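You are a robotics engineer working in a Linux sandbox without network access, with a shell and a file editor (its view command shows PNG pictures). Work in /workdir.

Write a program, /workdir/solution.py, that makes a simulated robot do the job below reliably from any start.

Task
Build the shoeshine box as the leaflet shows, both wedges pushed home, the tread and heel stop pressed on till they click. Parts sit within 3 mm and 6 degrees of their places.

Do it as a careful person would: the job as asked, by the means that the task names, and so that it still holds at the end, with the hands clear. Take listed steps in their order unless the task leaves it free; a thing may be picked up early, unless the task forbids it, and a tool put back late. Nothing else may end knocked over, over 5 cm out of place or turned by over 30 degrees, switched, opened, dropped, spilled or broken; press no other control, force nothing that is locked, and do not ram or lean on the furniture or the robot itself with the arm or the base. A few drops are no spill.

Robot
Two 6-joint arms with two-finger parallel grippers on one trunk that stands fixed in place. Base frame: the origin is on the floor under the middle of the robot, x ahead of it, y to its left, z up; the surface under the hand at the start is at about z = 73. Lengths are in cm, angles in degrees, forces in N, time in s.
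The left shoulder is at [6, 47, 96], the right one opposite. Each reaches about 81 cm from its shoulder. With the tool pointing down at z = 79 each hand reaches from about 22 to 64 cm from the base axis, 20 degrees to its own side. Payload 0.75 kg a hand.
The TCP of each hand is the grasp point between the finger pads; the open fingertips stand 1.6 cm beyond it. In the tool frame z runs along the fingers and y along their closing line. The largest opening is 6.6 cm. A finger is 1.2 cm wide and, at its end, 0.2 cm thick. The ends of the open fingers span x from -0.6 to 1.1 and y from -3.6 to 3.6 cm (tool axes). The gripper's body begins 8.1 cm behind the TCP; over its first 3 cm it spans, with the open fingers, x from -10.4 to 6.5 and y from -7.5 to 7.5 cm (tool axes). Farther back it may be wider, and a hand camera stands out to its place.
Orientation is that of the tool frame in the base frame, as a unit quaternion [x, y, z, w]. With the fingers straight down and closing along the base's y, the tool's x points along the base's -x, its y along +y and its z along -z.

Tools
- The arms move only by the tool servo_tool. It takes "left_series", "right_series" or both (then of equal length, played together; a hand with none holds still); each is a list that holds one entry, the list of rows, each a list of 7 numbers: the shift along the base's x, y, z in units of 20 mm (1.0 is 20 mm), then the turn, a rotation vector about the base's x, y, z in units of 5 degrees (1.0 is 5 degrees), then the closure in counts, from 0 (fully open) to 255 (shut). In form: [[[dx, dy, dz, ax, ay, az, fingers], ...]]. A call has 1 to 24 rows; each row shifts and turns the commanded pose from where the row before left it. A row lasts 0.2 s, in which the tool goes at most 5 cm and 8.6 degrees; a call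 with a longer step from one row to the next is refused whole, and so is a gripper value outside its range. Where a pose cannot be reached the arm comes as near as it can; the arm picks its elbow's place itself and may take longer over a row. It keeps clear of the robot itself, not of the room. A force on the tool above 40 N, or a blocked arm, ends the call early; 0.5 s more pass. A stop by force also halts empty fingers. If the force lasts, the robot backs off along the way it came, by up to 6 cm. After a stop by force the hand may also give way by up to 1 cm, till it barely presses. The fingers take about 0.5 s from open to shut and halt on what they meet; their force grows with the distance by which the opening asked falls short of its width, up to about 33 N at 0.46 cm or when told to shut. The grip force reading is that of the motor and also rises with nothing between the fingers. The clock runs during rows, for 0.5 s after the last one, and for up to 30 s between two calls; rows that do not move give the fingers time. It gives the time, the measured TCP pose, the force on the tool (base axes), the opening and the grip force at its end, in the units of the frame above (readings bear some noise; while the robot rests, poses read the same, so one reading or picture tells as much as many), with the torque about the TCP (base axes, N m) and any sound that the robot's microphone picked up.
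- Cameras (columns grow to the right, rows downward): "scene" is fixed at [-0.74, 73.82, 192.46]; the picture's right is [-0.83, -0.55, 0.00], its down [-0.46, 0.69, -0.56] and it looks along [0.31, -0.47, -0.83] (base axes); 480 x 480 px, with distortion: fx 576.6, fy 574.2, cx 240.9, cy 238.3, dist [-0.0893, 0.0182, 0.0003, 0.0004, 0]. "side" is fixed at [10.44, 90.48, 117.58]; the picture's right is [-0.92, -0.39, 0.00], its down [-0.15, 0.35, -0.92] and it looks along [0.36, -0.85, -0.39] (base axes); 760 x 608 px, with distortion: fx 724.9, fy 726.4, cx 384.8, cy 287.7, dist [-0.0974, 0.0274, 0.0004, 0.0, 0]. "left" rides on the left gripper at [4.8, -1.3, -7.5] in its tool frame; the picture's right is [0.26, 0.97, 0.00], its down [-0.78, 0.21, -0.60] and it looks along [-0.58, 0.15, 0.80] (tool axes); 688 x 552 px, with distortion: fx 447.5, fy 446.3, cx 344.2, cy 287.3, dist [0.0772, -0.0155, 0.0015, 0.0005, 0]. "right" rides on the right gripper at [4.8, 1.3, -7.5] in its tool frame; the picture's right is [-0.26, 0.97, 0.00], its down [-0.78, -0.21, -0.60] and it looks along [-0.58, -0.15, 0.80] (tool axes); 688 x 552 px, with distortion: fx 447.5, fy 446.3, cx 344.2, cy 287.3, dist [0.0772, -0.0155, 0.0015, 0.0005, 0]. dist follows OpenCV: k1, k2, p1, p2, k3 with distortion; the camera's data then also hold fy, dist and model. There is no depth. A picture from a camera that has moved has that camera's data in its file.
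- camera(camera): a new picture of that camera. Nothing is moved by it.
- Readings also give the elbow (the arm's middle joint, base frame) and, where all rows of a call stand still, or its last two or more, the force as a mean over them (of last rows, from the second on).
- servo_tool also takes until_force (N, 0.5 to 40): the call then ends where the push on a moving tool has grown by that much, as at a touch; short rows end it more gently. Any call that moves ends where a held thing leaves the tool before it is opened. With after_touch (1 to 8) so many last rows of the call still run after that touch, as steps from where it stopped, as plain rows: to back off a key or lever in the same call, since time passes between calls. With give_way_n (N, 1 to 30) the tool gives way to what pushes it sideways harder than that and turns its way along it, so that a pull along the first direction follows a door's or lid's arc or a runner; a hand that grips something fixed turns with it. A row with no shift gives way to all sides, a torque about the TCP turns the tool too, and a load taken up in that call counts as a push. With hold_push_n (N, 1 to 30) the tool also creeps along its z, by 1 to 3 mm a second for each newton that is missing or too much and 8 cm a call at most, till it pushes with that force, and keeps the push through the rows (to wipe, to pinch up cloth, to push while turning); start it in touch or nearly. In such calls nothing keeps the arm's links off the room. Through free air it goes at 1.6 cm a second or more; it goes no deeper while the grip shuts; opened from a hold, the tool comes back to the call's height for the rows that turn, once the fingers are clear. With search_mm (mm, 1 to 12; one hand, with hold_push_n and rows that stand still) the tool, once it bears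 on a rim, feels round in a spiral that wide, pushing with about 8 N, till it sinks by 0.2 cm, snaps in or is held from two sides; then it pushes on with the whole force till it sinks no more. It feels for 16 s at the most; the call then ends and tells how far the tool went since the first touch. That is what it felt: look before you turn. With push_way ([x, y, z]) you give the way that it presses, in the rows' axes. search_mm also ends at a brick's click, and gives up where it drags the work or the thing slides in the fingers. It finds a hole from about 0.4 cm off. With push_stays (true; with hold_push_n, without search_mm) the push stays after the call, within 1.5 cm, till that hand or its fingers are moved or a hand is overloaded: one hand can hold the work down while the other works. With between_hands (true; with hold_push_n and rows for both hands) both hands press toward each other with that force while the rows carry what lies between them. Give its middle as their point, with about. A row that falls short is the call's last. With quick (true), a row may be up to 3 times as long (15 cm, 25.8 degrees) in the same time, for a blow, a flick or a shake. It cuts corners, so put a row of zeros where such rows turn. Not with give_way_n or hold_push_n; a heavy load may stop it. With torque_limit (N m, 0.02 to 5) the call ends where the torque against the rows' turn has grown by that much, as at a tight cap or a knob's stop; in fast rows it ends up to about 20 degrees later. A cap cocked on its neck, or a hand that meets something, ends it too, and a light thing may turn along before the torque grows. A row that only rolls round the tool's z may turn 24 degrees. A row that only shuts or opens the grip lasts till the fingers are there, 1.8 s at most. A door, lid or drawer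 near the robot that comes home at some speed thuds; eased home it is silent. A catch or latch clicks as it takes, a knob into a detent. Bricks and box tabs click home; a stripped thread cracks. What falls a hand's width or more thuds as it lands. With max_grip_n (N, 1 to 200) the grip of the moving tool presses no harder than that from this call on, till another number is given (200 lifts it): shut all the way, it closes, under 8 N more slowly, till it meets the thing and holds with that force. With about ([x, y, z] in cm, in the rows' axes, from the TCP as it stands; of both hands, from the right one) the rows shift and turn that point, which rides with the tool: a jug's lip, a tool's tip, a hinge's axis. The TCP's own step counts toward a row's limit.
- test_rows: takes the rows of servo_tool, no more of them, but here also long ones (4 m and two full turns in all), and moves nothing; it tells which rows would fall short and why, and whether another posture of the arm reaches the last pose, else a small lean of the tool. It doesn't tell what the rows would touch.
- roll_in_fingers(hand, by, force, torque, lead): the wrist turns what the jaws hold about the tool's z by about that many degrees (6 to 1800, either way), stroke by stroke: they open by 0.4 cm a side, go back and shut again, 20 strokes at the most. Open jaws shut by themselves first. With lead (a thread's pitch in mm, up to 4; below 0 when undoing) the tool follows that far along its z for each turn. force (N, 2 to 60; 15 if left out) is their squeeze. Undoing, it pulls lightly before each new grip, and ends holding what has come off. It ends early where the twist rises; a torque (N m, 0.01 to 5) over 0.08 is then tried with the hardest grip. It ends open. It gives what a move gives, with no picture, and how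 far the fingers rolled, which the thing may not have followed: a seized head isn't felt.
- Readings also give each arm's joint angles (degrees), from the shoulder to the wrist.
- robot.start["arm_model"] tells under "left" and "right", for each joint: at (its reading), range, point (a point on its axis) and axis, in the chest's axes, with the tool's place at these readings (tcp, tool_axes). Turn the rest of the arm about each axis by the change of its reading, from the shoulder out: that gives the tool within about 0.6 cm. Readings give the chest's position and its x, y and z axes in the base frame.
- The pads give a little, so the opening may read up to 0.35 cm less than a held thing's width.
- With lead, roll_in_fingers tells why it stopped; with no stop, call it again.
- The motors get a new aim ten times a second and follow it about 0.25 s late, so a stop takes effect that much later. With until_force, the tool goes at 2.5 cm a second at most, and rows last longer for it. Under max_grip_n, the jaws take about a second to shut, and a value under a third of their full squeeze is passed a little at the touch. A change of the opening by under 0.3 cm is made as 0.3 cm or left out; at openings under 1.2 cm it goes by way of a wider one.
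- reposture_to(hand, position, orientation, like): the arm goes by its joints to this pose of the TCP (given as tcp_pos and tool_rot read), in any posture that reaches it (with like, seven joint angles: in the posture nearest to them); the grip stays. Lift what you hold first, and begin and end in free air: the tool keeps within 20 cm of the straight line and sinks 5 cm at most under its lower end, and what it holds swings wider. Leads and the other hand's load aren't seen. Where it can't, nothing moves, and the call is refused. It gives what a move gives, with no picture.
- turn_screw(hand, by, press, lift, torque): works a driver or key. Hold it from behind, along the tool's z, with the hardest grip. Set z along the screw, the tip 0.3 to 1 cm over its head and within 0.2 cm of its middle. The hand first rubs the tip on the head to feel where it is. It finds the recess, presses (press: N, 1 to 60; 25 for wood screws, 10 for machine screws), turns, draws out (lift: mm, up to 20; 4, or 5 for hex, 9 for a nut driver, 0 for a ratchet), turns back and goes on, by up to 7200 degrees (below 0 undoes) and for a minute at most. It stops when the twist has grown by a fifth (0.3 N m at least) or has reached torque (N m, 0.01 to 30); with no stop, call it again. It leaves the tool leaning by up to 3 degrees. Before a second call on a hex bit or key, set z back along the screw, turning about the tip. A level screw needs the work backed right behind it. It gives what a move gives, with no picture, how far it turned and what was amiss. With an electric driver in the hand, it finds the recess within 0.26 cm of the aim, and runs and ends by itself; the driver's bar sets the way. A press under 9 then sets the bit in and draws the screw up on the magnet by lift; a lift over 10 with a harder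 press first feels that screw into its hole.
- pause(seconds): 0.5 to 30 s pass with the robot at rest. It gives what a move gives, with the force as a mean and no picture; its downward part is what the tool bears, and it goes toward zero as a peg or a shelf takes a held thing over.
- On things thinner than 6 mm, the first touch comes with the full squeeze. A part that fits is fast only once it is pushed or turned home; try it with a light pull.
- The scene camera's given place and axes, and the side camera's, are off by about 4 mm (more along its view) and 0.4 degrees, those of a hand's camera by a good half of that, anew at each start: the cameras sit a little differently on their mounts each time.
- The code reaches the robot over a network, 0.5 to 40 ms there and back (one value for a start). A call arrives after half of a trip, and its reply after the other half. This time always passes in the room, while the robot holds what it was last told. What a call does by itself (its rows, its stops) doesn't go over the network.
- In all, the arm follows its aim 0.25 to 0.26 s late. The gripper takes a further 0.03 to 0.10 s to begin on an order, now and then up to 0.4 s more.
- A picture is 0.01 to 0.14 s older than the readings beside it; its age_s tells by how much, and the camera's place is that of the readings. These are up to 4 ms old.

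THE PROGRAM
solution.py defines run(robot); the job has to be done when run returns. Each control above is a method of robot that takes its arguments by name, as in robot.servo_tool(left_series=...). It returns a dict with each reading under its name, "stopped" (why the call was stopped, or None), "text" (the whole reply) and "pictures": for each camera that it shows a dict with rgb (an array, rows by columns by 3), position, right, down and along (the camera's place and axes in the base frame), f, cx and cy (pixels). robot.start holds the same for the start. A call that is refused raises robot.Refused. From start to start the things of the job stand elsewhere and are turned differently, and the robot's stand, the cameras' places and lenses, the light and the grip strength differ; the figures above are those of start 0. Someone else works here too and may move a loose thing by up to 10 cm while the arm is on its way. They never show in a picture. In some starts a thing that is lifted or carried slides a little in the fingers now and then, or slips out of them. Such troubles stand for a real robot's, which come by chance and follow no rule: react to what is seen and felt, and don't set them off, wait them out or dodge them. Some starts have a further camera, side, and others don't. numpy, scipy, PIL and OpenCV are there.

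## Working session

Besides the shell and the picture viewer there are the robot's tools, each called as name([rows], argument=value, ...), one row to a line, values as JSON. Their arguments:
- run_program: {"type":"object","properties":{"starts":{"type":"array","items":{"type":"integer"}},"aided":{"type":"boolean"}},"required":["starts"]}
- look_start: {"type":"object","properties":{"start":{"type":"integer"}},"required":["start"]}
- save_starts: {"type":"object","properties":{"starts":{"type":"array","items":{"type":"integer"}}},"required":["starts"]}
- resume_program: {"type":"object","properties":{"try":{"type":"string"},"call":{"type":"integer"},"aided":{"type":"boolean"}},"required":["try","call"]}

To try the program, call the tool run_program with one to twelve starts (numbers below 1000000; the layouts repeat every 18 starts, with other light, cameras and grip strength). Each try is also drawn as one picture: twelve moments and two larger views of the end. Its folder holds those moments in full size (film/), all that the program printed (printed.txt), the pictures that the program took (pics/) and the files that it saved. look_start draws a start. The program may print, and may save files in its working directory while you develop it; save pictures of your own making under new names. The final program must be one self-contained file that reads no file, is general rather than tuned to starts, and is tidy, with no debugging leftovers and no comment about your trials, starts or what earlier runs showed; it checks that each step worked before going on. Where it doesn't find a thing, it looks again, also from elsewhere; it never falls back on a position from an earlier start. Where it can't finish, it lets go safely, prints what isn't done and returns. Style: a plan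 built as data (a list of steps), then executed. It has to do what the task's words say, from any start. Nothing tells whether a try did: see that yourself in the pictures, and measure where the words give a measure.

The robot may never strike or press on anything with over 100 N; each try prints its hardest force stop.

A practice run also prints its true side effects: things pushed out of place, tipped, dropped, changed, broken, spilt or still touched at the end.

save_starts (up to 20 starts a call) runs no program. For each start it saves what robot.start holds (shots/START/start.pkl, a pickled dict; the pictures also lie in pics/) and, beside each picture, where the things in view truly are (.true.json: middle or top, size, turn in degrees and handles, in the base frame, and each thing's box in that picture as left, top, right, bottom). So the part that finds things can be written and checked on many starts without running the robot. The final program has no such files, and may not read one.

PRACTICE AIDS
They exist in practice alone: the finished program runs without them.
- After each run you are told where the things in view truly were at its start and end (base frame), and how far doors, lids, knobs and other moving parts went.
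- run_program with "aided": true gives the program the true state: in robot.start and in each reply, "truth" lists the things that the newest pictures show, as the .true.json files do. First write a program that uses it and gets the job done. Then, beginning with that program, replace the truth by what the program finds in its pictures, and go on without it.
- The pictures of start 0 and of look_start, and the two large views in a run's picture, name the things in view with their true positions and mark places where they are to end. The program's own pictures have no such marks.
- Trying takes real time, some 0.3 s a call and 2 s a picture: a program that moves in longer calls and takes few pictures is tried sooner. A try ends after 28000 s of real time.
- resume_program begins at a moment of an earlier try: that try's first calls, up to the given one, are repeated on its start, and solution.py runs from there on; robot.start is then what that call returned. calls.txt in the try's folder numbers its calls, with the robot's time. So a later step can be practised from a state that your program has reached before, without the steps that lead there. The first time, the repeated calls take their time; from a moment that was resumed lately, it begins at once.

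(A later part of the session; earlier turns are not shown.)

```bash
cd /workdir && cat dev/pecks.py; grep -h " grasp .* wedge" runs/0{24,25,27,28,29,30}_*/out.txt | awk '{$1="";print}' | cut -c1-140 | head -150
```

```text
import glob,sys,os,re,collections
S=collections.defaultdict(list)
for d in sorted(x for p in sys.argv[1:] for x in glob.glob('/workdir/runs/'+p+'*')):
    cur=None;n=0
    for l in open(d+'/out.txt'):
        if '==== checkpoint' in l:
            if cur and n: S[cur].append(str(n)+bad)
            cur=re.sub(r' no\. \d','',l.split('checkpoint ')[1].split(' clock')[0]); n=0; bad=''
        if ' pecked' in l: n+=1
        if 'does not go in' in l or 'not sit right' in l: bad='!'
    if cur and n: S[cur].append(str(n)+bad)
for k,v in S.items(): print(k,' '.join(v))
 grasp left wedge 7.0 1.0 [ 0.14 -0.35 -0.93] [ 0.08 -0.37 -0.92] [ 23.34 56.49 61.52 26.03 50.76 -68.57]
 grasp left wedge 6.89 1.0 [ 0.06 -0.38 -0.92] [-0.03 0.38 -0.92] [ 46.28 37.43 64.94 -11.35 96.04 -39.75]
 grasp right wedge 5.89 1.0 [ 0.04 -0.25 -0.97] [ 0.02 -0.26 -0.97] [ 49.29 40.49 57.52 -14.7 90.89 134.12]
 grasp left wedge 6.97 1.0 [-0.14 -0.22 -0.97] [ 0.26 -0. -0.97] [27.17 52.1 68.8 -9.03 44.88 35.14]
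 grasp left wedge 4.24 1.0 [ 0.26 0.02 -0.97] [ 0.02 -0.26 -0.97] [ 35.92 17.63 96.03 13.76 56.09 126.94]
 grasp right wedge 4.73 1.0 [-0.1 0.37 -0.92] [-0.03 0.38 -0.92] [ 35.11 24.28 87.34 22.24 57.57 106.88]
 grasp right wedge 3.94 1.0 [ 0.04 0.26 -0.97] [-0.15 0.21 -0.97] [ 60.7 41.35 91.83 22.51 43.42 103.93]
 grasp left wedge 7.91 1.0 [-0.16 0.2 -0.97] [ 0.01 -0.26 -0.97] [ 33.18 25.55 83.35 11.93 62.72 117.2 ]
 grasp right wedge 3.83 1.0 [ 0.11 -0.08 -0.99] [-0. 0.13 -0.99] [ 36.41 35.59 65.33 8.86 76.65 -55.06]
 grasp left wedge 3.31 1.0 [-0.01 0.02 -1. ] [ 0. 0. -1.] [27.76 42.19 87.91 -0.66 48.32 27.1 ]
 grasp right wedge 3.98 1.0 [ 0.05 -0.12 -0.99] [ 0. 0.13 -0.99] [ 65.59 45.77 81.55 0.16 47.48 150.9 ]
 grasp left wedge 4.23 1.0 [ 0.01 -0.13 -0.99] [-0. 0.13 -0.99] [ 46.22 31.85 71.56 -7.38 79.57 134.08]
 grasp right wedge 3.66 1.0 [-0.01 -0.01 -1. ] [ 0. 0. -1.] [ 42.5 28.58 77.53 -4.19 75.39 129.58]
 grasp right wedge 4.02 1.0 [ 0. -0. -1.] [ 0. 0. -1.] [ 66.15 46.14 80.2 -1.86 54.4 -25.58]
 grasp left wedge 3.6 1.0 [-0.02 -0.13 -0.99] [-0.02 0.13 -0.99] [ 42.23 28.73 76.97 -4.11 79.45 142.45]
 grasp right wedge 11.01 5.6 [-0.49 -0.03 -0.87] [-0.5 0. -0.87] [ 41.83 39.02 102.77 19.96 63.96 25.9 ]
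 grasp right wedge 4.79 1.0 [-0. -0.13 -0.99] [-0.02 0.13 -0.99] [ 38.22 36.68 63.58 4.93 76.96 115.26]
 grasp right wedge 4.37 1.0 [-0.07 -0.25 -0.97] [ 0.2 0.16 -0.97] [ 69.58 47.91 77.54 -12.73 44.99 39.52]
 grasp left wedge 4.65 1.0 [ 0.01 -0.02 -1. ] [ 0. 0. -1.] [ 38.69 26.31 80.3 4.18 71.62 125.61]
 grasp right wedge 4.29 1.0 [-0.19 0.18 -0.97] [-0.01 -0.26 -0.97] [ 47.54 38.97 60.31 -10.36 95.09 -39.1 ]
 grasp right wedge 3.46 1.0 [ 0.01 0.01 -1. ] [ 0. 0. -1.] [ 65.68 45.93 80.47 1.61 53.07 -19.05]
 grasp left wedge 2.6 1.0 [-0.01 -0.13 -0.99] [-0. 0.13 -0.99] [ 44.99 33.03 69.47 -1.44 83. 139.59]
 grasp right wedge 4.27 1.0 [-0.01 0.01 -1. ] [ 0. 0. -1.] [ 39.76 24.77 83.4 1.63 71.33 134.09]
 grasp right wedge 4.17 1.0 [ 0. -0. -1.] [ 0. 0. -1.] [ 65.45 45.97 79.79 1.55 54.77 -23.77]
 grasp left wedge 8.53 5.6 [ 0.01 0. -1. ] [ 0. 0. -1.] [ 27.55 34.33 104.53 0.71 40.35 115.75]
 grasp left wedge 4.09 1.0 [-0.13 0.01 -0.99] [ 0.01 -0.13 -0.99] [ 36.36 17.95 94.56 7.03 61.91 126.53]
 grasp right wedge 4.36 1.0 [-0.07 -0.11 -0.99] [-0.01 0.13 -0.99] [ 41.45 31.88 71.73 7.59 72.65 126.41]
 grasp right wedge 4.18 1.0 [-0. 0.13 -0.99] [ 0. 0.13 -0.99] [ 62.04 46.67 78.96 6.84 47.64 146.56]
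 grasp left wedge 3.99 1.0 [ 0.01 0. -1. ] [ 0. 0. -1.] [ 37.26 27.46 78.78 4.37 73.35 -46.64]
 grasp right wedge 9.83 5.6 [ 0.07 0.26 -0.96] [-0. -0.26 -0.97] [ 58.6 39.4 95.59 -6.83 58.14 -28.29]
 grasp right wedge 4.42 1.0 [-0.13 0.02 -0.99] [-0.01 0.13 -0.99] [ 38.01 34.46 67.05 8.49 74.27 -60.37]
 grasp right wedge 7.81 1.0 [ 0.31 0.39 -0.86] [ 0. 0.5 -0.87] [ 65.95 56.36 64.57 24.25 34.94 143.3 ]
 grasp left wedge 3.44 1.0 [-0. -0. -1.] [ 0. 0. -1.] [ 40.64 29.45 75.42 3.64 74.14 -48.75]
 grasp right wedge 3.96 1.0 [-0. -0. -1.] [ 0. 0. -1.] [ 40.75 27.32 78.88 3.29 76.04 -43.68]
 grasp right wedge 4.38 1.0 [-0.13 -0.02 -0.99] [ 0. 0.13 -0.99] [ 62.05 48.12 76.6 2.16 47.65 -33.11]
 grasp left wedge 4.43 1.0 [-0.02 -0.13 -0.99] [ 0. -0.13 -0.99] [ 31.96 29.46 75.72 8.42 71.03 118.22]
 grasp right wedge 3.5 1.0 [ 0.05 -0.12 -0.99] [-0. 0.13 -0.99] [ 39.56 36.84 63.41 3.39 73.94 -54.05]
 grasp left wedge 7.0 1.0 [-0.02 -0.38 -0.92] [-0.38 0. -0.92] [ 27.32 36.27 104.54 16.86 61.48 19.17]
 grasp left wedge 5.34 1.0 [ 0. -0. -1.] [ 0. 0. -1.] [ 38.13 21.2 89.03 4.69 71.36 -51.63]
 grasp right wedge 5.34 1.0 [-0.12 -0.06 -0.99] [-0. -0.13 -0.99] [ 47.81 35.99 64.31 -3.6 87.2 -40.77]
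 grasp right wedge 8.9 5.6 [-0.14 -0.01 -0.99] [-0.13 0. -0.99] [ 59.71 42.86 87.5 8.68 53.9 -125.25]
 grasp left wedge 4.66 1.0 [ 0.01 -0.26 -0.96] [-0. -0.26 -0.97] [ 37.31 22.3 88.88 11.68 59.43 121.88]
 grasp right wedge 6.6 1.0 [ 0.04 0.39 -0.92] [ 0.28 -0.26 -0.92] [ 62.21 33.42 111.1 -30.25 46.27 127.79]
 grasp right wedge 3.34 1.0 [ 0. 0. -1.] [ 0. 0. -1.] [ 41.83 29.41 75.84 0.7 74.98 -48.14]
 grasp right wedge 3.87 1.0 [-0.07 0.11 -0.99] [ 0. 0.13 -0.99] [ 56.87 44.64 83.8 4.64 45.59 147.22]
 grasp left wedge 5.42 1.0 [-0.01 -0.13 -0.99] [-0. -0.13 -0.99] [ 36.19 32.8 70.02 6.91 72.75 -52.76]
 grasp right wedge 4.97 1.0 [-0.11 0.06 -0.99] [ 0. 0.13 -0.99] [ 36.32 32.41 70.9 5.45 72.4 -51.39]
 grasp left wedge 2.91 1.0 [ 0. -0. -1.] [ 0. 0. -1.] [ 29.87 32.15 109.01 -0.53 37.34 -43.02]
 grasp left wedge 3.76 1.0 [ 0.26 0. -0.97] [ 0. 0.26 -0.97] [ 38.83 36.42 101.8 -15.29 50.7 -41.62]
 grasp left wedge 3.29 1.0 [-0.01 0. -1. ] [ 0. 0. -1.] [ 40.12 21.94 87.91 -0.58 68.62 135.03]
 grasp right wedge 4.2 1.0 [-0. 0. -1.] [ 0. 0. -1.] [ 45.14 34.86 66.49 -3.07 76.7 -53.45]
 grasp right wedge 3.78 1.0 [ 0.01 -0. -1. ] [ 0. 0. -1.] [65.06 45.78 81.1 2.46 55.18 67.05]
 grasp left wedge 4.7 1.0 [ 0. 0.01 -1. ] [ 0. 0. -1.] [ 38.66 31.46 72.33 -2.1 75.61 131.06]
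 grasp right wedge 3.94 1.0 [ 0.1 -0.08 -0.99] [-0.01 0.13 -0.99] [ 35.26 37.09 62.74 9.11 78.2 121.54]
 grasp right wedge 5.77 1.0 [-0.13 0.21 -0.97] [ 0. 0.26 -0.97] [ 56.28 42.49 89.55 12.89 36.41 140.14]
 grasp left wedge 4.14 1.0 [-0.01 -0.13 -0.99] [-0. -0.13 -0.99] [ 37.07 35.22 65.7 6.82 74.7 -52.11]
 grasp right wedge 4.79 1.0 [-0. -0. -1.] [ 0. 0. -1.] [ 37.57 34.26 67.69 -0.84 78.17 -47.06]
 grasp left wedge 3.56 1.0 [-0.01 0.01 -1. ] [ 0. 0. -1.] [ 30.36 34.99 102.96 -0.61 40.48 119.54]
 grasp left wedge 3.33 1.0 [-0. 0.01 -1. ] [ 0. 0. -1.] [28.3 42. 88.33 -0.63 48.11 27.51]
 grasp left wedge 3.96 1.0 [-0. 0.01 -1. ] [ 0. 0. -1.] [ 40.39 22.6 86.92 -0.65 68.89 -44.7 ]
 grasp right wedge 5.05 1.0 [ 0. 0. -1.] [ 0. 0. -1.] [ 44.84 35.68 64.93 -3.17 77.37 -53.94]
 grasp right wedge 4.56 1.0 [-0.05 0.12 -0.99] [ 0. 0.13 -0.99] [ 65.23 44.6 83.83 0.24 46.36 -29.73]
 grasp left wedge 4.72 1.0 [ 0.01 -0.13 -0.99] [ 0.01 -0.13 -0.99] [ 37.37 25.38 82.58 4.24 65.02 123.59]
 grasp right wedge 3.51 1.0 [-0.06 0.11 -0.99] [-0.01 0.13 -0.99] [ 39.93 33.77 68.8 2.04 74.44 -56.09]
 grasp right wedge 4.27 1.0 [ 0.02 0.13 -0.99] [ 0. 0.13 -0.99] [ 65.19 44.71 83.42 2.63 45.86 150.24]
 grasp left wedge 3.6 1.0 [-0.01 -0.13 -0.99] [-0.01 0.13 -0.99] [ 41.88 30.39 74.24 -4.78 80.05 136.32]
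 grasp right wedge 10.63 5.6 [-0.49 -0.03 -0.87] [-0.48 0.14 -0.87] [ 44.21 37.76 105.58 29.63 57.35 36.74]
 grasp right wedge 4.03 1.0 [-0.07 -0.25 -0.97] [-0.02 0.26 -0.97] [ 36.62 29.08 77.56 11.99 66.41 116.06]
 grasp right wedge 4.55 1.0 [-0.07 -0.25 -0.97] [ 0. 0.26 -0.97] [ 62.63 40.92 92.1 11.4 36.75 -37.39]
 grasp left wedge 4.78 1.0 [-0.02 -0. -1. ] [ 0. 0. -1.] [ 39.34 25.01 82.68 4.25 70.58 -53.4 ]
 grasp right wedge 4.03 1.0 [-0.18 0.18 -0.97] [-0.01 -0.26 -0.97] [ 48.82 39.26 59.93 -10.04 95.32 -38.35]
 grasp right wedge 11.0 1.0 [-0.16 -0.21 -0.97] [-0.06 0.25 -0.97] [ 63.58 46.04 81.41 15.93 41.13 -43.69]
 grasp left wedge 4.07 1.0 [ 0.01 0. -1. ] [ 0. 0. -1.] [ 41.43 31.62 71.82 3.69 76.5 131.28]
 grasp right wedge 4.2 1.0 [ 0. -0. -1.] [ 0. 0. -1.] [ 40.05 25.06 82.7 1.68 71.7 -41.78]
 grasp right wedge 4.1 1.0 [-0.02 -0.13 -0.99] [ 0. 0.13 -0.99] [ 65.08 46.78 78.39 5.86 48.69 -26.74]
 grasp left wedge 3.01 1.0 [ 0. 0. -1.] [ 0. 0. -1.] [ 39.92 21.73 88.34 0.75 69.08 -49.15]
 grasp right wedge 4.11 1.0 [-0.07 -0.11 -0.99] [-0.01 0.13 -0.99] [ 41.61 30.31 74.3 7.52 71.6 127.56]
 grasp right wedge 9.49 5.6 [ 0.1 0.36 -0.93] [-0.05 0.38 -0.92] [ 60.5 47.64 80.45 25.44 35.59 123.4 ]
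 grasp left wedge 3.3 1.0 [-0. -0. -1.] [ 0. 0. -1.] [ 36.62 28.7 76.59 4.3 74.36 -46.99]
 grasp right wedge 6.28 1.0 [-0.03 0.13 -0.99] [ 0.01 -0.13 -0.99] [ 42.33 44.01 50.08 -3.73 90.52 -54.5 ]
 grasp right wedge 7.1 1.0 [ 0.31 0.39 -0.87] [ 0. 0.5 -0.87] [ 64.93 54.14 69.17 26.69 33.21 140.04]
 grasp left wedge 3.29 1.0 [-0. 0. -1.] [ 0. 0. -1.] [ 41.69 29.74 74.97 3.63 74.42 -46.74]
 grasp right wedge 10.82 5.6 [ 0.01 0. -1. ] [ 0. 0. -1.] [ 39.4 27.23 118.34 3.49 36.76 41.85]
 grasp right wedge 4.85 1.0 [ 0.01 0. -1. ] [ 0. 0. -1.] [ 40.28 25.62 81.6 3.33 75.1 -44.69]
 grasp right wedge 5.8 1.0 [ 0.01 -0. -1. ] [ 0. 0. -1.] [ 66.6 48.81 74.59 0.59 55.45 153.72]
 grasp left wedge 3.16 1.0 [-0.01 -0.13 -0.99] [ 0.01 0.13 -0.99] [ 47.67 36.05 64.55 -10.92 86.06 132.6 ]
 grasp right wedge 3.83 1.0 [ 0. -0. -1.] [ 0. 0. -1.] [ 40.8 23.27 85.77 0.57 69.83 130.81]
 grasp right wedge 4.01 1.0 [-0.26 -0.03 -0.97] [ 0. 0.26 -0.97] [ 59.55 46.33 81.3 9.35 38.94 -41.21]
 grasp left wedge 4.85 1.0 [ 0.02 -0.13 -0.99] [-0. -0.13 -0.99] [ 31.94 30.05 74.97 8.44 71.28 117.36]
 grasp right wedge 2.75 1.0 [ 0.03 -0.12 -0.99] [ 0. 0.13 -0.99] [ 39.93 36.42 64.21 3.3 73.38 -52.68]
 grasp left wedge 5.82 1.0 [-0.04 -0.5 -0.87] [ 0.03 0.5 -0.87] [ 50.29 35.83 108.92 -18.19 61.84 -27.77]
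 grasp left wedge 4.22 1.0 [ 0.02 -0.38 -0.92] [ 0.03 0.38 -0.92] [ 49.86 32.88 112.36 -19.56 52.29 -28.25]
 grasp left wedge 3.88 1.0 [-0.01 0.13 -0.99] [-0.01 0.13 -0.99] [ 44.17 27.65 78.53 -4.93 78.85 140.61]
 grasp right wedge 3.69 1.0 [-0.12 -0.04 -0.99] [-0.01 0.13 -0.99] [ 40.15 28.75 77.23 5.07 72.04 126.84]
 grasp right wedge 9.37 5.6 [-0.12 -0.01 -0.99] [-0.13 0. -0.99] [ 58.79 40.35 92.45 8.84 51.53 -126.58]
 grasp left wedge 4.2 1.0 [-0.01 -0.26 -0.97] [-0. -0.26 -0.97] [ 37.22 22.68 88.2 11.61 59.67 122.12]
 grasp right wedge 6.68 1.0 [ 0.02 0.5 -0.87] [ 0.42 -0.27 -0.87] [ 53.21 31.87 118.34 -50.42 40. 128.31]
 grasp right wedge 3.94 1.0 [ 0. 0.01 -1. ] [ 0. 0. -1.] [ 41.76 29.27 76.08 0.7 74.82 -48.07]
 grasp right wedge 15.54 5.6 [-0.03 0.37 -0.93] [ 0. 0.68 -0.74] [ 69.45 62.15 59.12 33.43 21.87 -48.98]
 grasp right wedge 4.18 1.0 [-0.05 -0.12 -0.99] [-0. -0.13 -0.99] [ 35.48 25.11 125.08 -14.85 33.4 -43.71]
 grasp left wedge 3.39 1.0 [-0.13 0. -0.99] [-0.01 0.13 -0.99] [ 40.55 28.69 76.68 -0.13 78.69 142.12]
 grasp right wedge 4.36 1.0 [-0.02 -0.13 -0.99] [-0.01 0.13 -0.99] [ 40.74 30.72 74.22 2.72 69.63 125.53]
 grasp left wedge 5.4 1.0 [-0.15 -0.21 -0.97] [ 0.26 0. -0.97] [ 31.88 40.83 92.14 -13.58 33.78 45.21]
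 grasp left wedge 3.79 1.0 [ 0.13 0.02 -0.99] [ 0.01 -0.13 -0.99] [ 38.31 20.65 90.02 6.24 63.14 -46.61]
 grasp right wedge 3.99 1.0 [-0.11 0.37 -0.92] [-0.03 0.38 -0.92] [ 35.02 25.28 85.73 22.1 58.16 107.12]
 grasp left wedge 6.65 1.0 [-0.03 -0.38 -0.92] [ 0.38 -0. -0.92] [ 20.06 43.43 88.57 -12.21 29.59 33.45]
 grasp left wedge 5.24 1.0 [ 0.26 0.02 -0.97] [-0. 0.26 -0.97] [ 42.22 27.67 79.22 -6.21 85.27 134.81]
 grasp right wedge 4.98 1.0 [-0.11 -0.06 -0.99] [ 0. -0.13 -0.99] [ 47.51 36.5 63.29 -3.65 87.65 -41.3 ]
 grasp right wedge 9.49 5.6 [ 0.14 0.06 -0.99] [-0.08 0.11 -0.99] [ 64.34 51.16 70.12 4.57 54.02 112.12]
 grasp left wedge 4.72 1.0 [-0.02 0.02 -1. ] [ 0. 0. -1.] [ 39.39 27.56 78.94 2.38 74.06 -48.59]
 grasp right wedge 5.33 1.0 [-0.07 0.38 -0.92] [-0.02 0.38 -0.92] [ 35.97 25.45 85.1 18.5 57.81 -68.4 ]
 grasp right wedge 2.84 1.0 [ 0. -0. -1.] [ 0. 0. -1.] [65.06 45.77 81.12 2.42 55.11 66.81]
 grasp right wedge 3.02 1.0 [-0.06 0.12 -0.99] [ 0. 0.13 -0.99] [ 58.17 45.47 82.36 4.48 46.22 148.98]
 grasp left wedge 3.66 1.0 [-0. -0.13 -0.99] [-0. -0.13 -0.99] [ 35.54 32.8 69.9 7.13 73.05 126.33]
 grasp right wedge 3.01 1.0 [ 0. -0. -1.] [ 0. 0. -1.] [ 38.4 35.8 64.96 -0.88 79.44 133.29]
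 grasp left wedge 3.36 1.0 [ 0. 0. -1.] [ 0. 0. -1.] [ 29.68 34.14 104.76 -0.51 39.61 -113.91]
 grasp right wedge 4.17 1.0 [-0.05 0.12 -0.99] [ 0. 0.13 -0.99] [ 65.26 44.69 83.74 0.31 46.39 -29.69]
 grasp left wedge 4.78 1.0 [-0.03 -0.13 -0.99] [ 0.01 -0.13 -0.99] [ 40.17 20.31 90.82 3.98 61.44 127.6 ]
 grasp left wedge 5.37 1.0 [-0.01 -0.13 -0.99] [ 0.01 -0.13 -0.99] [ 40.58 20.9 89.77 3.91 61.84 -51.8 ]
 grasp right wedge 3.87 1.0 [-0.01 -0.01 -1. ] [ 0. 0. -1.] [ 44.06 32.62 70.68 -4.21 78.19 127.92]
 grasp right wedge 2.56 1.0 [-0.03 -0.13 -0.99] [ 0. 0.13 -0.99] [ 64.83 46.4 79.51 5.83 48. -26.99]
 grasp left wedge 2.95 1.0 [-0. -0.13 -0.99] [ 0.01 -0.13 -0.99] [ 37.07 18.2 93.8 6.97 62.44 126.79]
 grasp right wedge 2.75 1.0 [-0.06 -0.11 -0.99] [-0.01 0.13 -0.99] [ 41.48 30.89 73.4 7.53 71.99 126.77]
 grasp right wedge 3.33 1.0 [-0.01 0.01 -1. ] [ 0. 0. -1.] [65.17 45.95 80.78 2.33 55.27 67.41]
 grasp left wedge 2.89 1.0 [ 0. 0. -1.] [ 0. 0. -1.] [ 38.09 32.39 70.52 -2.04 76.41 126.69]
 grasp right wedge 3.86 1.0 [ 0.12 -0.06 -0.99] [-0. 0.13 -0.99] [ 36.17 34.94 66.48 8.84 76.09 125.53]
 grasp right wedge 2.86 1.0 [-0.06 0.11 -0.99] [ 0. 0.13 -0.99] [ 58.19 45.38 82.45 4.52 46.13 148.58]
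 grasp left wedge 3.13 1.0 [ 0. -0.13 -0.99] [-0. -0.13 -0.99] [ 36.53 32.49 70.35 6.97 72.8 -52.85]
 grasp right wedge 3.24 1.0 [ 0. 0. -1.] [ 0. 0. -1.] [ 39.28 34.79 66.72 -0.84 78.61 -46.26]
 grasp left wedge 3.8 1.0 [ 0. 0. -1.] [ 0. 0. -1.] [28.11 41.94 88.43 -0.7 48.09 27.64]
 grasp left wedge 3.9 1.0 [-0.07 -0.1 -0.99] [ 0.13 0. -0.99] [ 30.02 38.26 96.46 -6.64 37.39 -146.06]
 grasp left wedge 3.35 1.0 [-0. 0. -1.] [ 0. 0. -1.] [ 39.35 24.19 84.24 -0.7 70.02 -46.48]
 grasp right wedge 4.62 1.0 [ 0. -0. -1.] [ 0. 0. -1.] [ 43.98 36.27 63.9 -3.07 77.77 125.92]
 grasp right wedge 4.58 1.0 [-0.04 0.12 -0.99] [ 0. 0.13 -0.99] [ 66.15 47.26 78.19 0.02 49.27 -28.25]
 grasp left wedge 4.42 1.0 [-0.02 0. -1. ] [ 0. 0. -1.] [ 40.57 28.74 76.83 -2.08 72.05 -50.75]
 grasp right wedge 5.22 1.0 [-0.06 0.11 -0.99] [-0.01 0.13 -0.99] [ 39.79 33.58 69.25 2.18 74.29 -56.81]
 grasp right wedge 3.06 1.0 [-0.01 -0.13 -0.99] [ 0. 0.13 -0.99] [ 65.61 46.39 80.09 2.4 47.54 -28.94]
 grasp left wedge 4.41 1.0 [ 0.03 -0.13 -0.99] [-0.01 0.13 -0.99] [ 41.54 29.32 75.87 -4.82 79.39 135.71]
 grasp right wedge 9.61 5.6 [-0.5 -0.02 -0.86] [-0.48 0.14 -0.87] [ 44.38 37.89 105.61 29.58 57.21 37.09]
 grasp right wedge 3.64 1.0 [-0.06 -0.25 -0.97] [-0.02 0.26 -0.97] [ 37.66 28.83 77.89 11.74 66.09 117.55]
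 grasp right wedge 5.17 1.0 [-0.08 -0.24 -0.97] [ 0. 0.26 -0.97] [ 63.51 42.72 88.39 10.52 38.44 144.64]
 grasp left wedge 4.32 1.0 [-0.01 -0. -1. ] [ 0. 0. -1.] [ 39.15 27.35 78.8 4.26 72.18 -54.15]
 grasp right wedge 4.12 1.0 [-0.16 0.2 -0.97] [-0.01 -0.26 -0.97] [ 47.38 38.81 60.44 -10.28 95.05 -39.39]
 grasp right wedge 2.81 1.0 [-0. -0. -1.] [ 0. 0. -1.] [ 40.97 29.15 115.73 2.45 37.03 -110.76]
 grasp right wedge 3.76 1.0 [ 0.12 -0.06 -0.99] [ 0. 0.13 -0.99] [ 63.81 45.11 82.66 6.77 47.47 -27.27]
 grasp left wedge 3.56 1.0 [ 0. -0.13 -0.99] [-0.01 0.13 -0.99] [ 48.31 32.99 69.65 -6.6 82.75 142.82]
 grasp right wedge 21.59 5.6 [ 0.18 0.38 -0.91] [ 0.74 -0. -0.68] [ 57.6 32.32 137.58 -109. 44.79 167.01]
 grasp right wedge 22.4 5.6 [-0.8 0.01 -0.6 ] [-0.06 0.61 -0.79] [ 9.89 37.85 110.63 61.86 46.55 47.97]
 grasp right wedge 6.87 1.0 [-0.38 -0.04 -0.92] [-0.04 0.38 -0.92] [ 28.53 21.37 92.13 26.58 61.13 103.19]
 grasp right wedge 3.82 1.0 [ 0.02 0.13 -0.99] [ 0. 0.13 -0.99] [ 65.27 44.71 83.57 2.64 45.74 150.32]
```

```bash
cd /workdir && python - <<'EOF'
import glob,os
fs=sorted((int(os.path.basename(f).split('_')[0]),os.path.basename(f)[:-4]) for f in glob.glob('runs/031_start116/pics/*.png'))
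print(' '.join(n.replace('_right','r').replace('_left','l') for k,n in fs if k>868))
EOF
python dev/pics.py 031_start116 870 1060 8 0.33
```

```text
869l 886l 887r 891l 895l 911l 912r 915l 918l 919l 920r 923l 928l 931l 936l 939l 941l 943l 945l 947l 950l 952l 954l 956l 958l 962r 965r 967r 969r 971r 973r 977r 979r 981r 983r 985r 988r 991r 994r 997r 1013r 1016l 1019l 1028l 1031l 1033l 1035l 1037l 1039l 1042l 1044l 1046l 1048l 1050l 1054r 1065r 1067r 1069r 1071r 1082r 1085l 1089l 1099l 1102l 1104l 1106l 1108l 1110l 1114l 1116l 1118l 1120l 1122l 1126r 1135r 1137r 1139r 1142r 1153r 1156l 1158l 1168l 1172l 1174l 1176l 1178l 1180l 1183l 1185l 1187l 1189l 1191l 1195r 1206r 1209r 1211r 1214r 1225r 1228l 1231l 1241l 1244l 1246l 1248l 1250l 1252l 1255l 1257l 1259l 1261l 1263l 1267r 1276r 1278r 1281r 1284r 1296r 1299l 1302l 1313l 1314r 1316l 1318l 1320l 1333l 1334r 1336l 1339l 1351l 1352r 1355l 1358l
56
```

View /tmp/a.png

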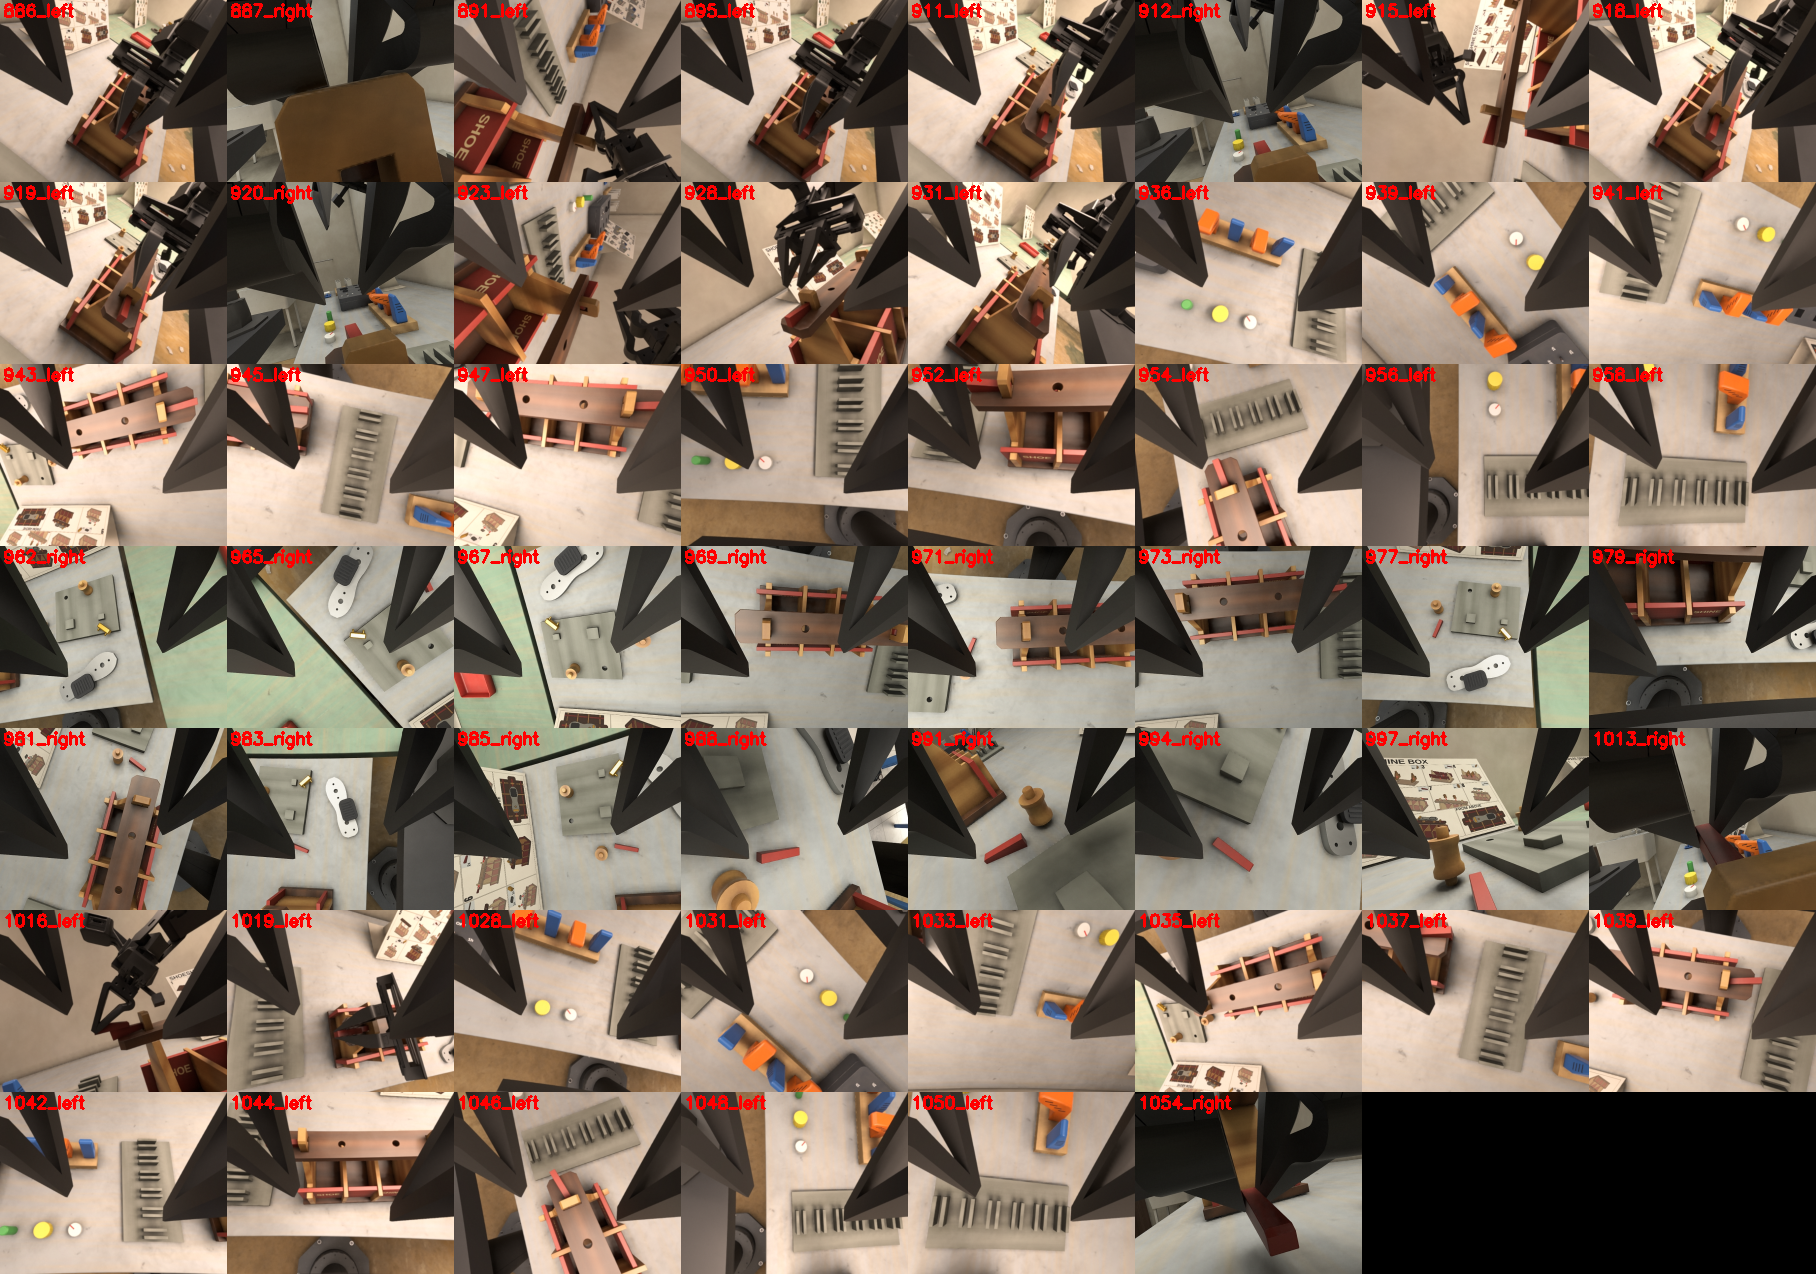

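```bash
cd /workdir && cat src/00_geometry.py | sed -n 1,110p; cat /tmp/dryall.sh; cat /tmp/dry.py | head -120
```

```text
"""Builds the shoeshine box of the leaflet with two arms and their hand cameras.

Lengths are in cm and angles in degrees, poses are 4 x 4 matrices in the base frame.
"""
import copy
import itertools
from contextlib import contextmanager, nullcontext, suppress
from dataclasses import dataclass, field, replace
from functools import cached_property
from operator import itemgetter

import cv2
import numpy as np
from scipy.ndimage import distance_transform_edt
from scipy.optimize import least_squares
from scipy.spatial import ConvexHull, cKDTree
from scipy.spatial.transform import Rotation

# ---------------------------------------------------------------- geometry

X, Y, Z = np.eye(3)
TABLE = 73.0


class Trouble(Exception):
    """A step did not come out as it should."""

    def __init__(self, text, missing=None):
        super().__init__(text)
        self.missing = missing


def unit(v):
    v = np.asarray(v, float)
    return v / np.maximum(np.linalg.norm(v, axis=-1, keepdims=True), 1e-12)


def turn(axis, angle):
    """Rotation matrices about one axis, for any array of angles."""
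    a = np.radians(np.asarray(angle, float))[..., None, None]
    k = np.cross(np.eye(3), axis)
    return np.eye(3) + np.sin(a) * k + (1 - np.cos(a)) * (k @ k)


def spin(vector):
    return turn(unit(vector), np.linalg.norm(vector))


def spin_of(rotation):
    return Rotation.from_matrix(rotation).as_rotvec(degrees=True)


def frame(rotation=np.eye(3), place=(0, 0, 0)):
    rotation, place = np.asarray(rotation, float), np.asarray(place, float)
    pose = np.zeros(np.broadcast_shapes(rotation.shape[:-2], place.shape[:-1]) + (4, 4))
    pose[..., :3, :3], pose[..., :3, 3], pose[..., 3, 3] = rotation, place, 1
    return pose


def at(x=0.0, y=0.0, z=0.0, yaw=0.0):
    return frame(turn(Z, yaw), np.stack(np.broadcast_arrays(x, y, z), -1))


def inverse(pose):
    back = np.swapaxes(pose[..., :3, :3], -1, -2)
    return frame(back, -(back @ pose[..., :3, 3:])[..., 0])


def carry(pose, points):
    return np.asarray(points, float) @ np.swapaxes(pose[..., :3, :3], -1, -2) + (
        pose[:3, 3] if pose.ndim == 2 else pose[..., None, :3, 3])


def shifted(pose, shift):
    return frame(place=shift) @ pose


def nudged(pose, twist):
    """The pose after a shift (first three) and a turn about its own origin (last three), in base axes."""
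    return frame(spin(twist[3:]) @ pose[:3, :3], pose[:3, 3] + twist[:3])


def motions(twists, pivot):
    """The motions that shift a pivot (first three of each twist) and turn about it (last three)."""
    turns = Rotation.from_rotvec(twists[:, 3:], degrees=True).as_matrix()
    return frame(turns, pivot + twists[:, :3] - turns @ pivot)


def twist_to(start, end):
    return np.r_[end[:3, 3] - start[:3, 3], spin_of(end[:3, :3] @ start[:3, :3].T)]


def apart(start, end):
    twist = twist_to(start, end)
    return np.linalg.norm(twist[:3]), np.linalg.norm(twist[3:])


def between(start, end, step=1.0, angle=3.0):
    """Poses along the straight way from start (left out) to end."""
    twist, (far, turned) = twist_to(start, end), apart(start, end)
    count = int(max(far / step, turned / angle)) + 1
    return np.array([nudged(start, twist * k / count) for k in range(1, count + 1)])


def heading(pose):
    return np.degrees(np.arctan2(pose[1, 0], pose[0, 0]))


def wrapped(angle, period=360):
    return (angle + period / 2) % period - period / 2
timeout 570 python /tmp/dry.py "$1" > /tmp/d0.txt 2>&1 & timeout 570 python /tmp/dry.py "$2" > /tmp/d1.txt 2>&1; wait; cat /tmp/d0.txt /tmp/d1.txt
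exec(open('/workdir/dev/lab.py').read())
class Dry(Workshop):
    def __init__(s,k):
        s.scene=Scene(); cal={h:Linkage(h) for h in SIDES}; s.arms=[Arm(h,cal) for h in SIDES]
        s.site,s.reserved,s.rack_drawn=None,[],False
        s.scene.things=[Thing(KINDS[n],p) for n,p in pickle.load(open(f'/tmp/det{k}.pkl','rb'))]
        S=s.scene.surroundings=object.__new__(Surroundings); S.edge,S.top,S.field=pickle.load(open(f'/tmp/sur{k}.pkl','rb'))
        for a in s.arms: a.q=PARK.copy(); a.opening=6.6
        s.rig=types.SimpleNamespace(follow=s.follow,grip=lambda *a:0,settle=lambda *a,**k:0,slide=lambda *a,**k:0,line=lambda arm,g,*a:arm.solve(g[None]),reply={'left_wrist_force':0,'right_wrist_force':0},other=lambda a:s.arms[a is s.arms[0]])
    def follow(s,arm,path,dwell=0):
        assert np.isfinite(path).all(); arm.q=path[-1]
        if arm.held: arm.held.pose=arm.tool@arm.grasp
    def inspect(s,t,*a):
        if t.kind is TREAD and t.pose[2,2]<0: t.pose=at(*t.middle[:2],t.skin[:,2].min()-73,heading(t.pose))@TREAD.resting(turn(X,20))
        if t.kind is HEEL and .2<-t.pose[2,2]<.6:
            t.pose=at(*t.middle[:2],0,heading(t.pose))@HEEL.resting(turn(X,90*np.sign(t.pose[2,1])))
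    def travel(s,*a): pass
    def reach_for(s,arm,t,g): arm.q=arm.solve(t.pose@g.pose); arm.held=t; arm.grasp=inverse(g.pose)
    take=reach_for
    def hand_over(s,g,pose,grasp):
        t=s.rig.other(g); t.held,g.held=g.held,None; t.held.pose=pose; t.grasp=inverse(grasp.pose)
    def let_go(s,arm): arm.held=None
    def set_down(s,arm,pose): arm.held.pose=pose; arm.held=None
OUT=[]
def note(*w):
    if w[0]==' grasp': OUT.append('%s:%s %.0f'%(w[1][0].upper(),w[2][:4],w[3]))
    elif w[0]=='site':
        t='site %s %.0f'%(w[2].round(1),w[3])
        if t not in OUT: OUT.append(t); OUT.append('%.0f'%w[1])
    elif w[0]==' drag': OUT.append('drag %s %.0f/%d'%(w[1][0],w[2],w[3]))
    elif w[0]==' rake': OUT.append('RAKE '+w[1][:4]+' top'*bool(w[3][2]))
    elif w[0]==' rack': OUT.append('rack %.1f %.1f'%w[1:])
    elif w[0]==' relaying': OUT.append('[%.0f]'%w[1])
    elif w[0]==' relay': OUT.append('RELAY '+str(w[1:]))
    elif w[0]==' direct': OUT.append('(%.0f|%.0f)'%(w[1],w[3]))
def plot(shop,k):
    im=np.full((290,600,3),255,np.uint8); f=lambda P:np.c_[(55-P[:,1])*5,(72-P[:,0])*5].astype(np.int32)
    xs=72-np.arange(290)/5; ys=55-np.arange(600)/5; G=np.stack([*np.meshgrid(xs,ys,indexing='ij'),np.full((290,600),73.5)],-1)
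    im[table_plan([],shop.scene.surroundings.top)(G)<0]=225; im[shop.scene.surroundings.distance(G)<0]=(200,200,240)
    for t in sorted(shop.scene.things,key=lambda t:t.middle[2]):
        c={'brown':(60,80,130),'red':(0,0,220),'tan':(80,170,220),'grey':(170,170,170),'black':(0,0,0),'brass':(0,220,220),None:(120,200,120)}[t.kind.colour]
        cv2.fillConvexPoly(im,cv2.convexHull(f(t.skin)),(250,180,180) if t.kind is FOOTREST else c)
    for t in shop.reserved[::3]: cv2.polylines(im,[cv2.convexHull(f(t.skin))],True,(255,0,0),1)
    cv2.putText(im,str(k),(5,20),0,.7,(0,0,0),2); cv2.rectangle(im,(0,0),(599,289),(0,0,0)); cv2.imwrite(f'/tmp/dry{k}.png',im)
    with open(f'/tmp/dry{k}.pkl','wb') as o: pickle.dump(([(t.kind.name,t.pose,t.seat is not None and [q is t.seat for q in SEATS[t.kind]].index(True)+1) for t in shop.scene.things],shop.site,[t.pose for t in shop.reserved]),o)
def failed(k):
    shop=Dry(k); T,shop.site,R=pickle.load(open(f'/tmp/dry{k}.pkl','rb')); shop.reserved=[Thing(FLOOR,p) for p in R]
    shop.scene.things=[Thing(KINDS[n],p,SEATS[KINDS[n]][i-1] if i else None) for n,p,i in T]; return shop
def scatter(shop,seed):
    r=np.random.default_rng(seed); S=shop.scene; small=shop.loose(*SMALL_KINDS); S.things=S.but(*small); inside=table_plan([],S.surroundings.top)
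    racked_=S.of(RACK,SIDE,END,DIVIDER)
    for body in [racked_]+[[t] for t in S.of(FLOOR,BRIDGE,TRAY,FOOTREST)]:
        m=body[-1].middle*(1,1,0)
        for _ in range(30):
            M=frame(place=m+np.r_[r.uniform(-2.5,2.5,2),0])@at(yaw=r.uniform(-8,8))@frame(place=-m); new=moved(body,M); P=np.vstack([t.skin for t in new])
            if table_plan(S.but(*body))(P).min()>0.6 and P[:,0].min()>S.surroundings.edge+0.8 and S.surroundings.distance(P).min()>0.5:
                for t,n in zip(body,new): t.pose=n.pose
                break
    for t in small:
        while True:
            pose=at(r.uniform(S.surroundings.edge+2,63),r.uniform(-52,10),0,r.uniform(0,360))@t.kind.resting(turn(X,90*(t.kind is HEEL))); t.pose=pose
            if inside(t.skin).min()<0 or S.surroundings.distance(t.skin).min()<0.5 or np.linalg.norm(t.middle[:2]-(6,-47))>66: continue
            under=[o for o in S.things if table_plan([o])(t.skin).min()<0.7]
            if not under and t.kind is not TREAD: break
            if t.kind is TREAD and not under and r.random()<.3: break
            if len(under)==1 and t.kind is not WEDGE and under[0].kind in (FLOOR,TRAY,BRIDGE,FOOTREST) and (t.kind is not PILLAR or under[0].kind is TRAY) and table_plan(under)(t.middle)<-2 and r.random()<.5:
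                t.pose=shifted(pose,under[0].kind.prisms[0].high*Z)
                if gap_between([t],under)>-0.1: break
        S.things.append(t)
for k in eval(sys.argv[1]):
    shop=Dry(k%18)
    if k>=18: scatter(shop,k)
    plot(shop,str(k)+'s'); OUT.clear(); t0=time.process_time()
    try:
        lay_floor(shop); OUT.append('||')
        for kind in list(SEATS)[1:]:
            for seat in SEATS[kind]:
                pose,shifts=approach(kind,target(shop,kind,seat))
                part=min(shop.needed(kind), key=lambda thing: min(best_transfer(shop, thing, pose, shifts).cost, 50)+ 0.05 * np.linalg.norm(thing.middle - pose[:3, 3]))
                fetch(shop,part,pose,shifts); [setattr(a,"held",None) for a in shop.arms]; part.pose=target(shop,kind,seat); part.seat=seat
    except Trouble as e: OUT.append('FAIL '+str(e)); plot(shop,k)
    print(k,'t%.0f'%(time.process_time()-t0),', '.join(OUT),flush=True)
```

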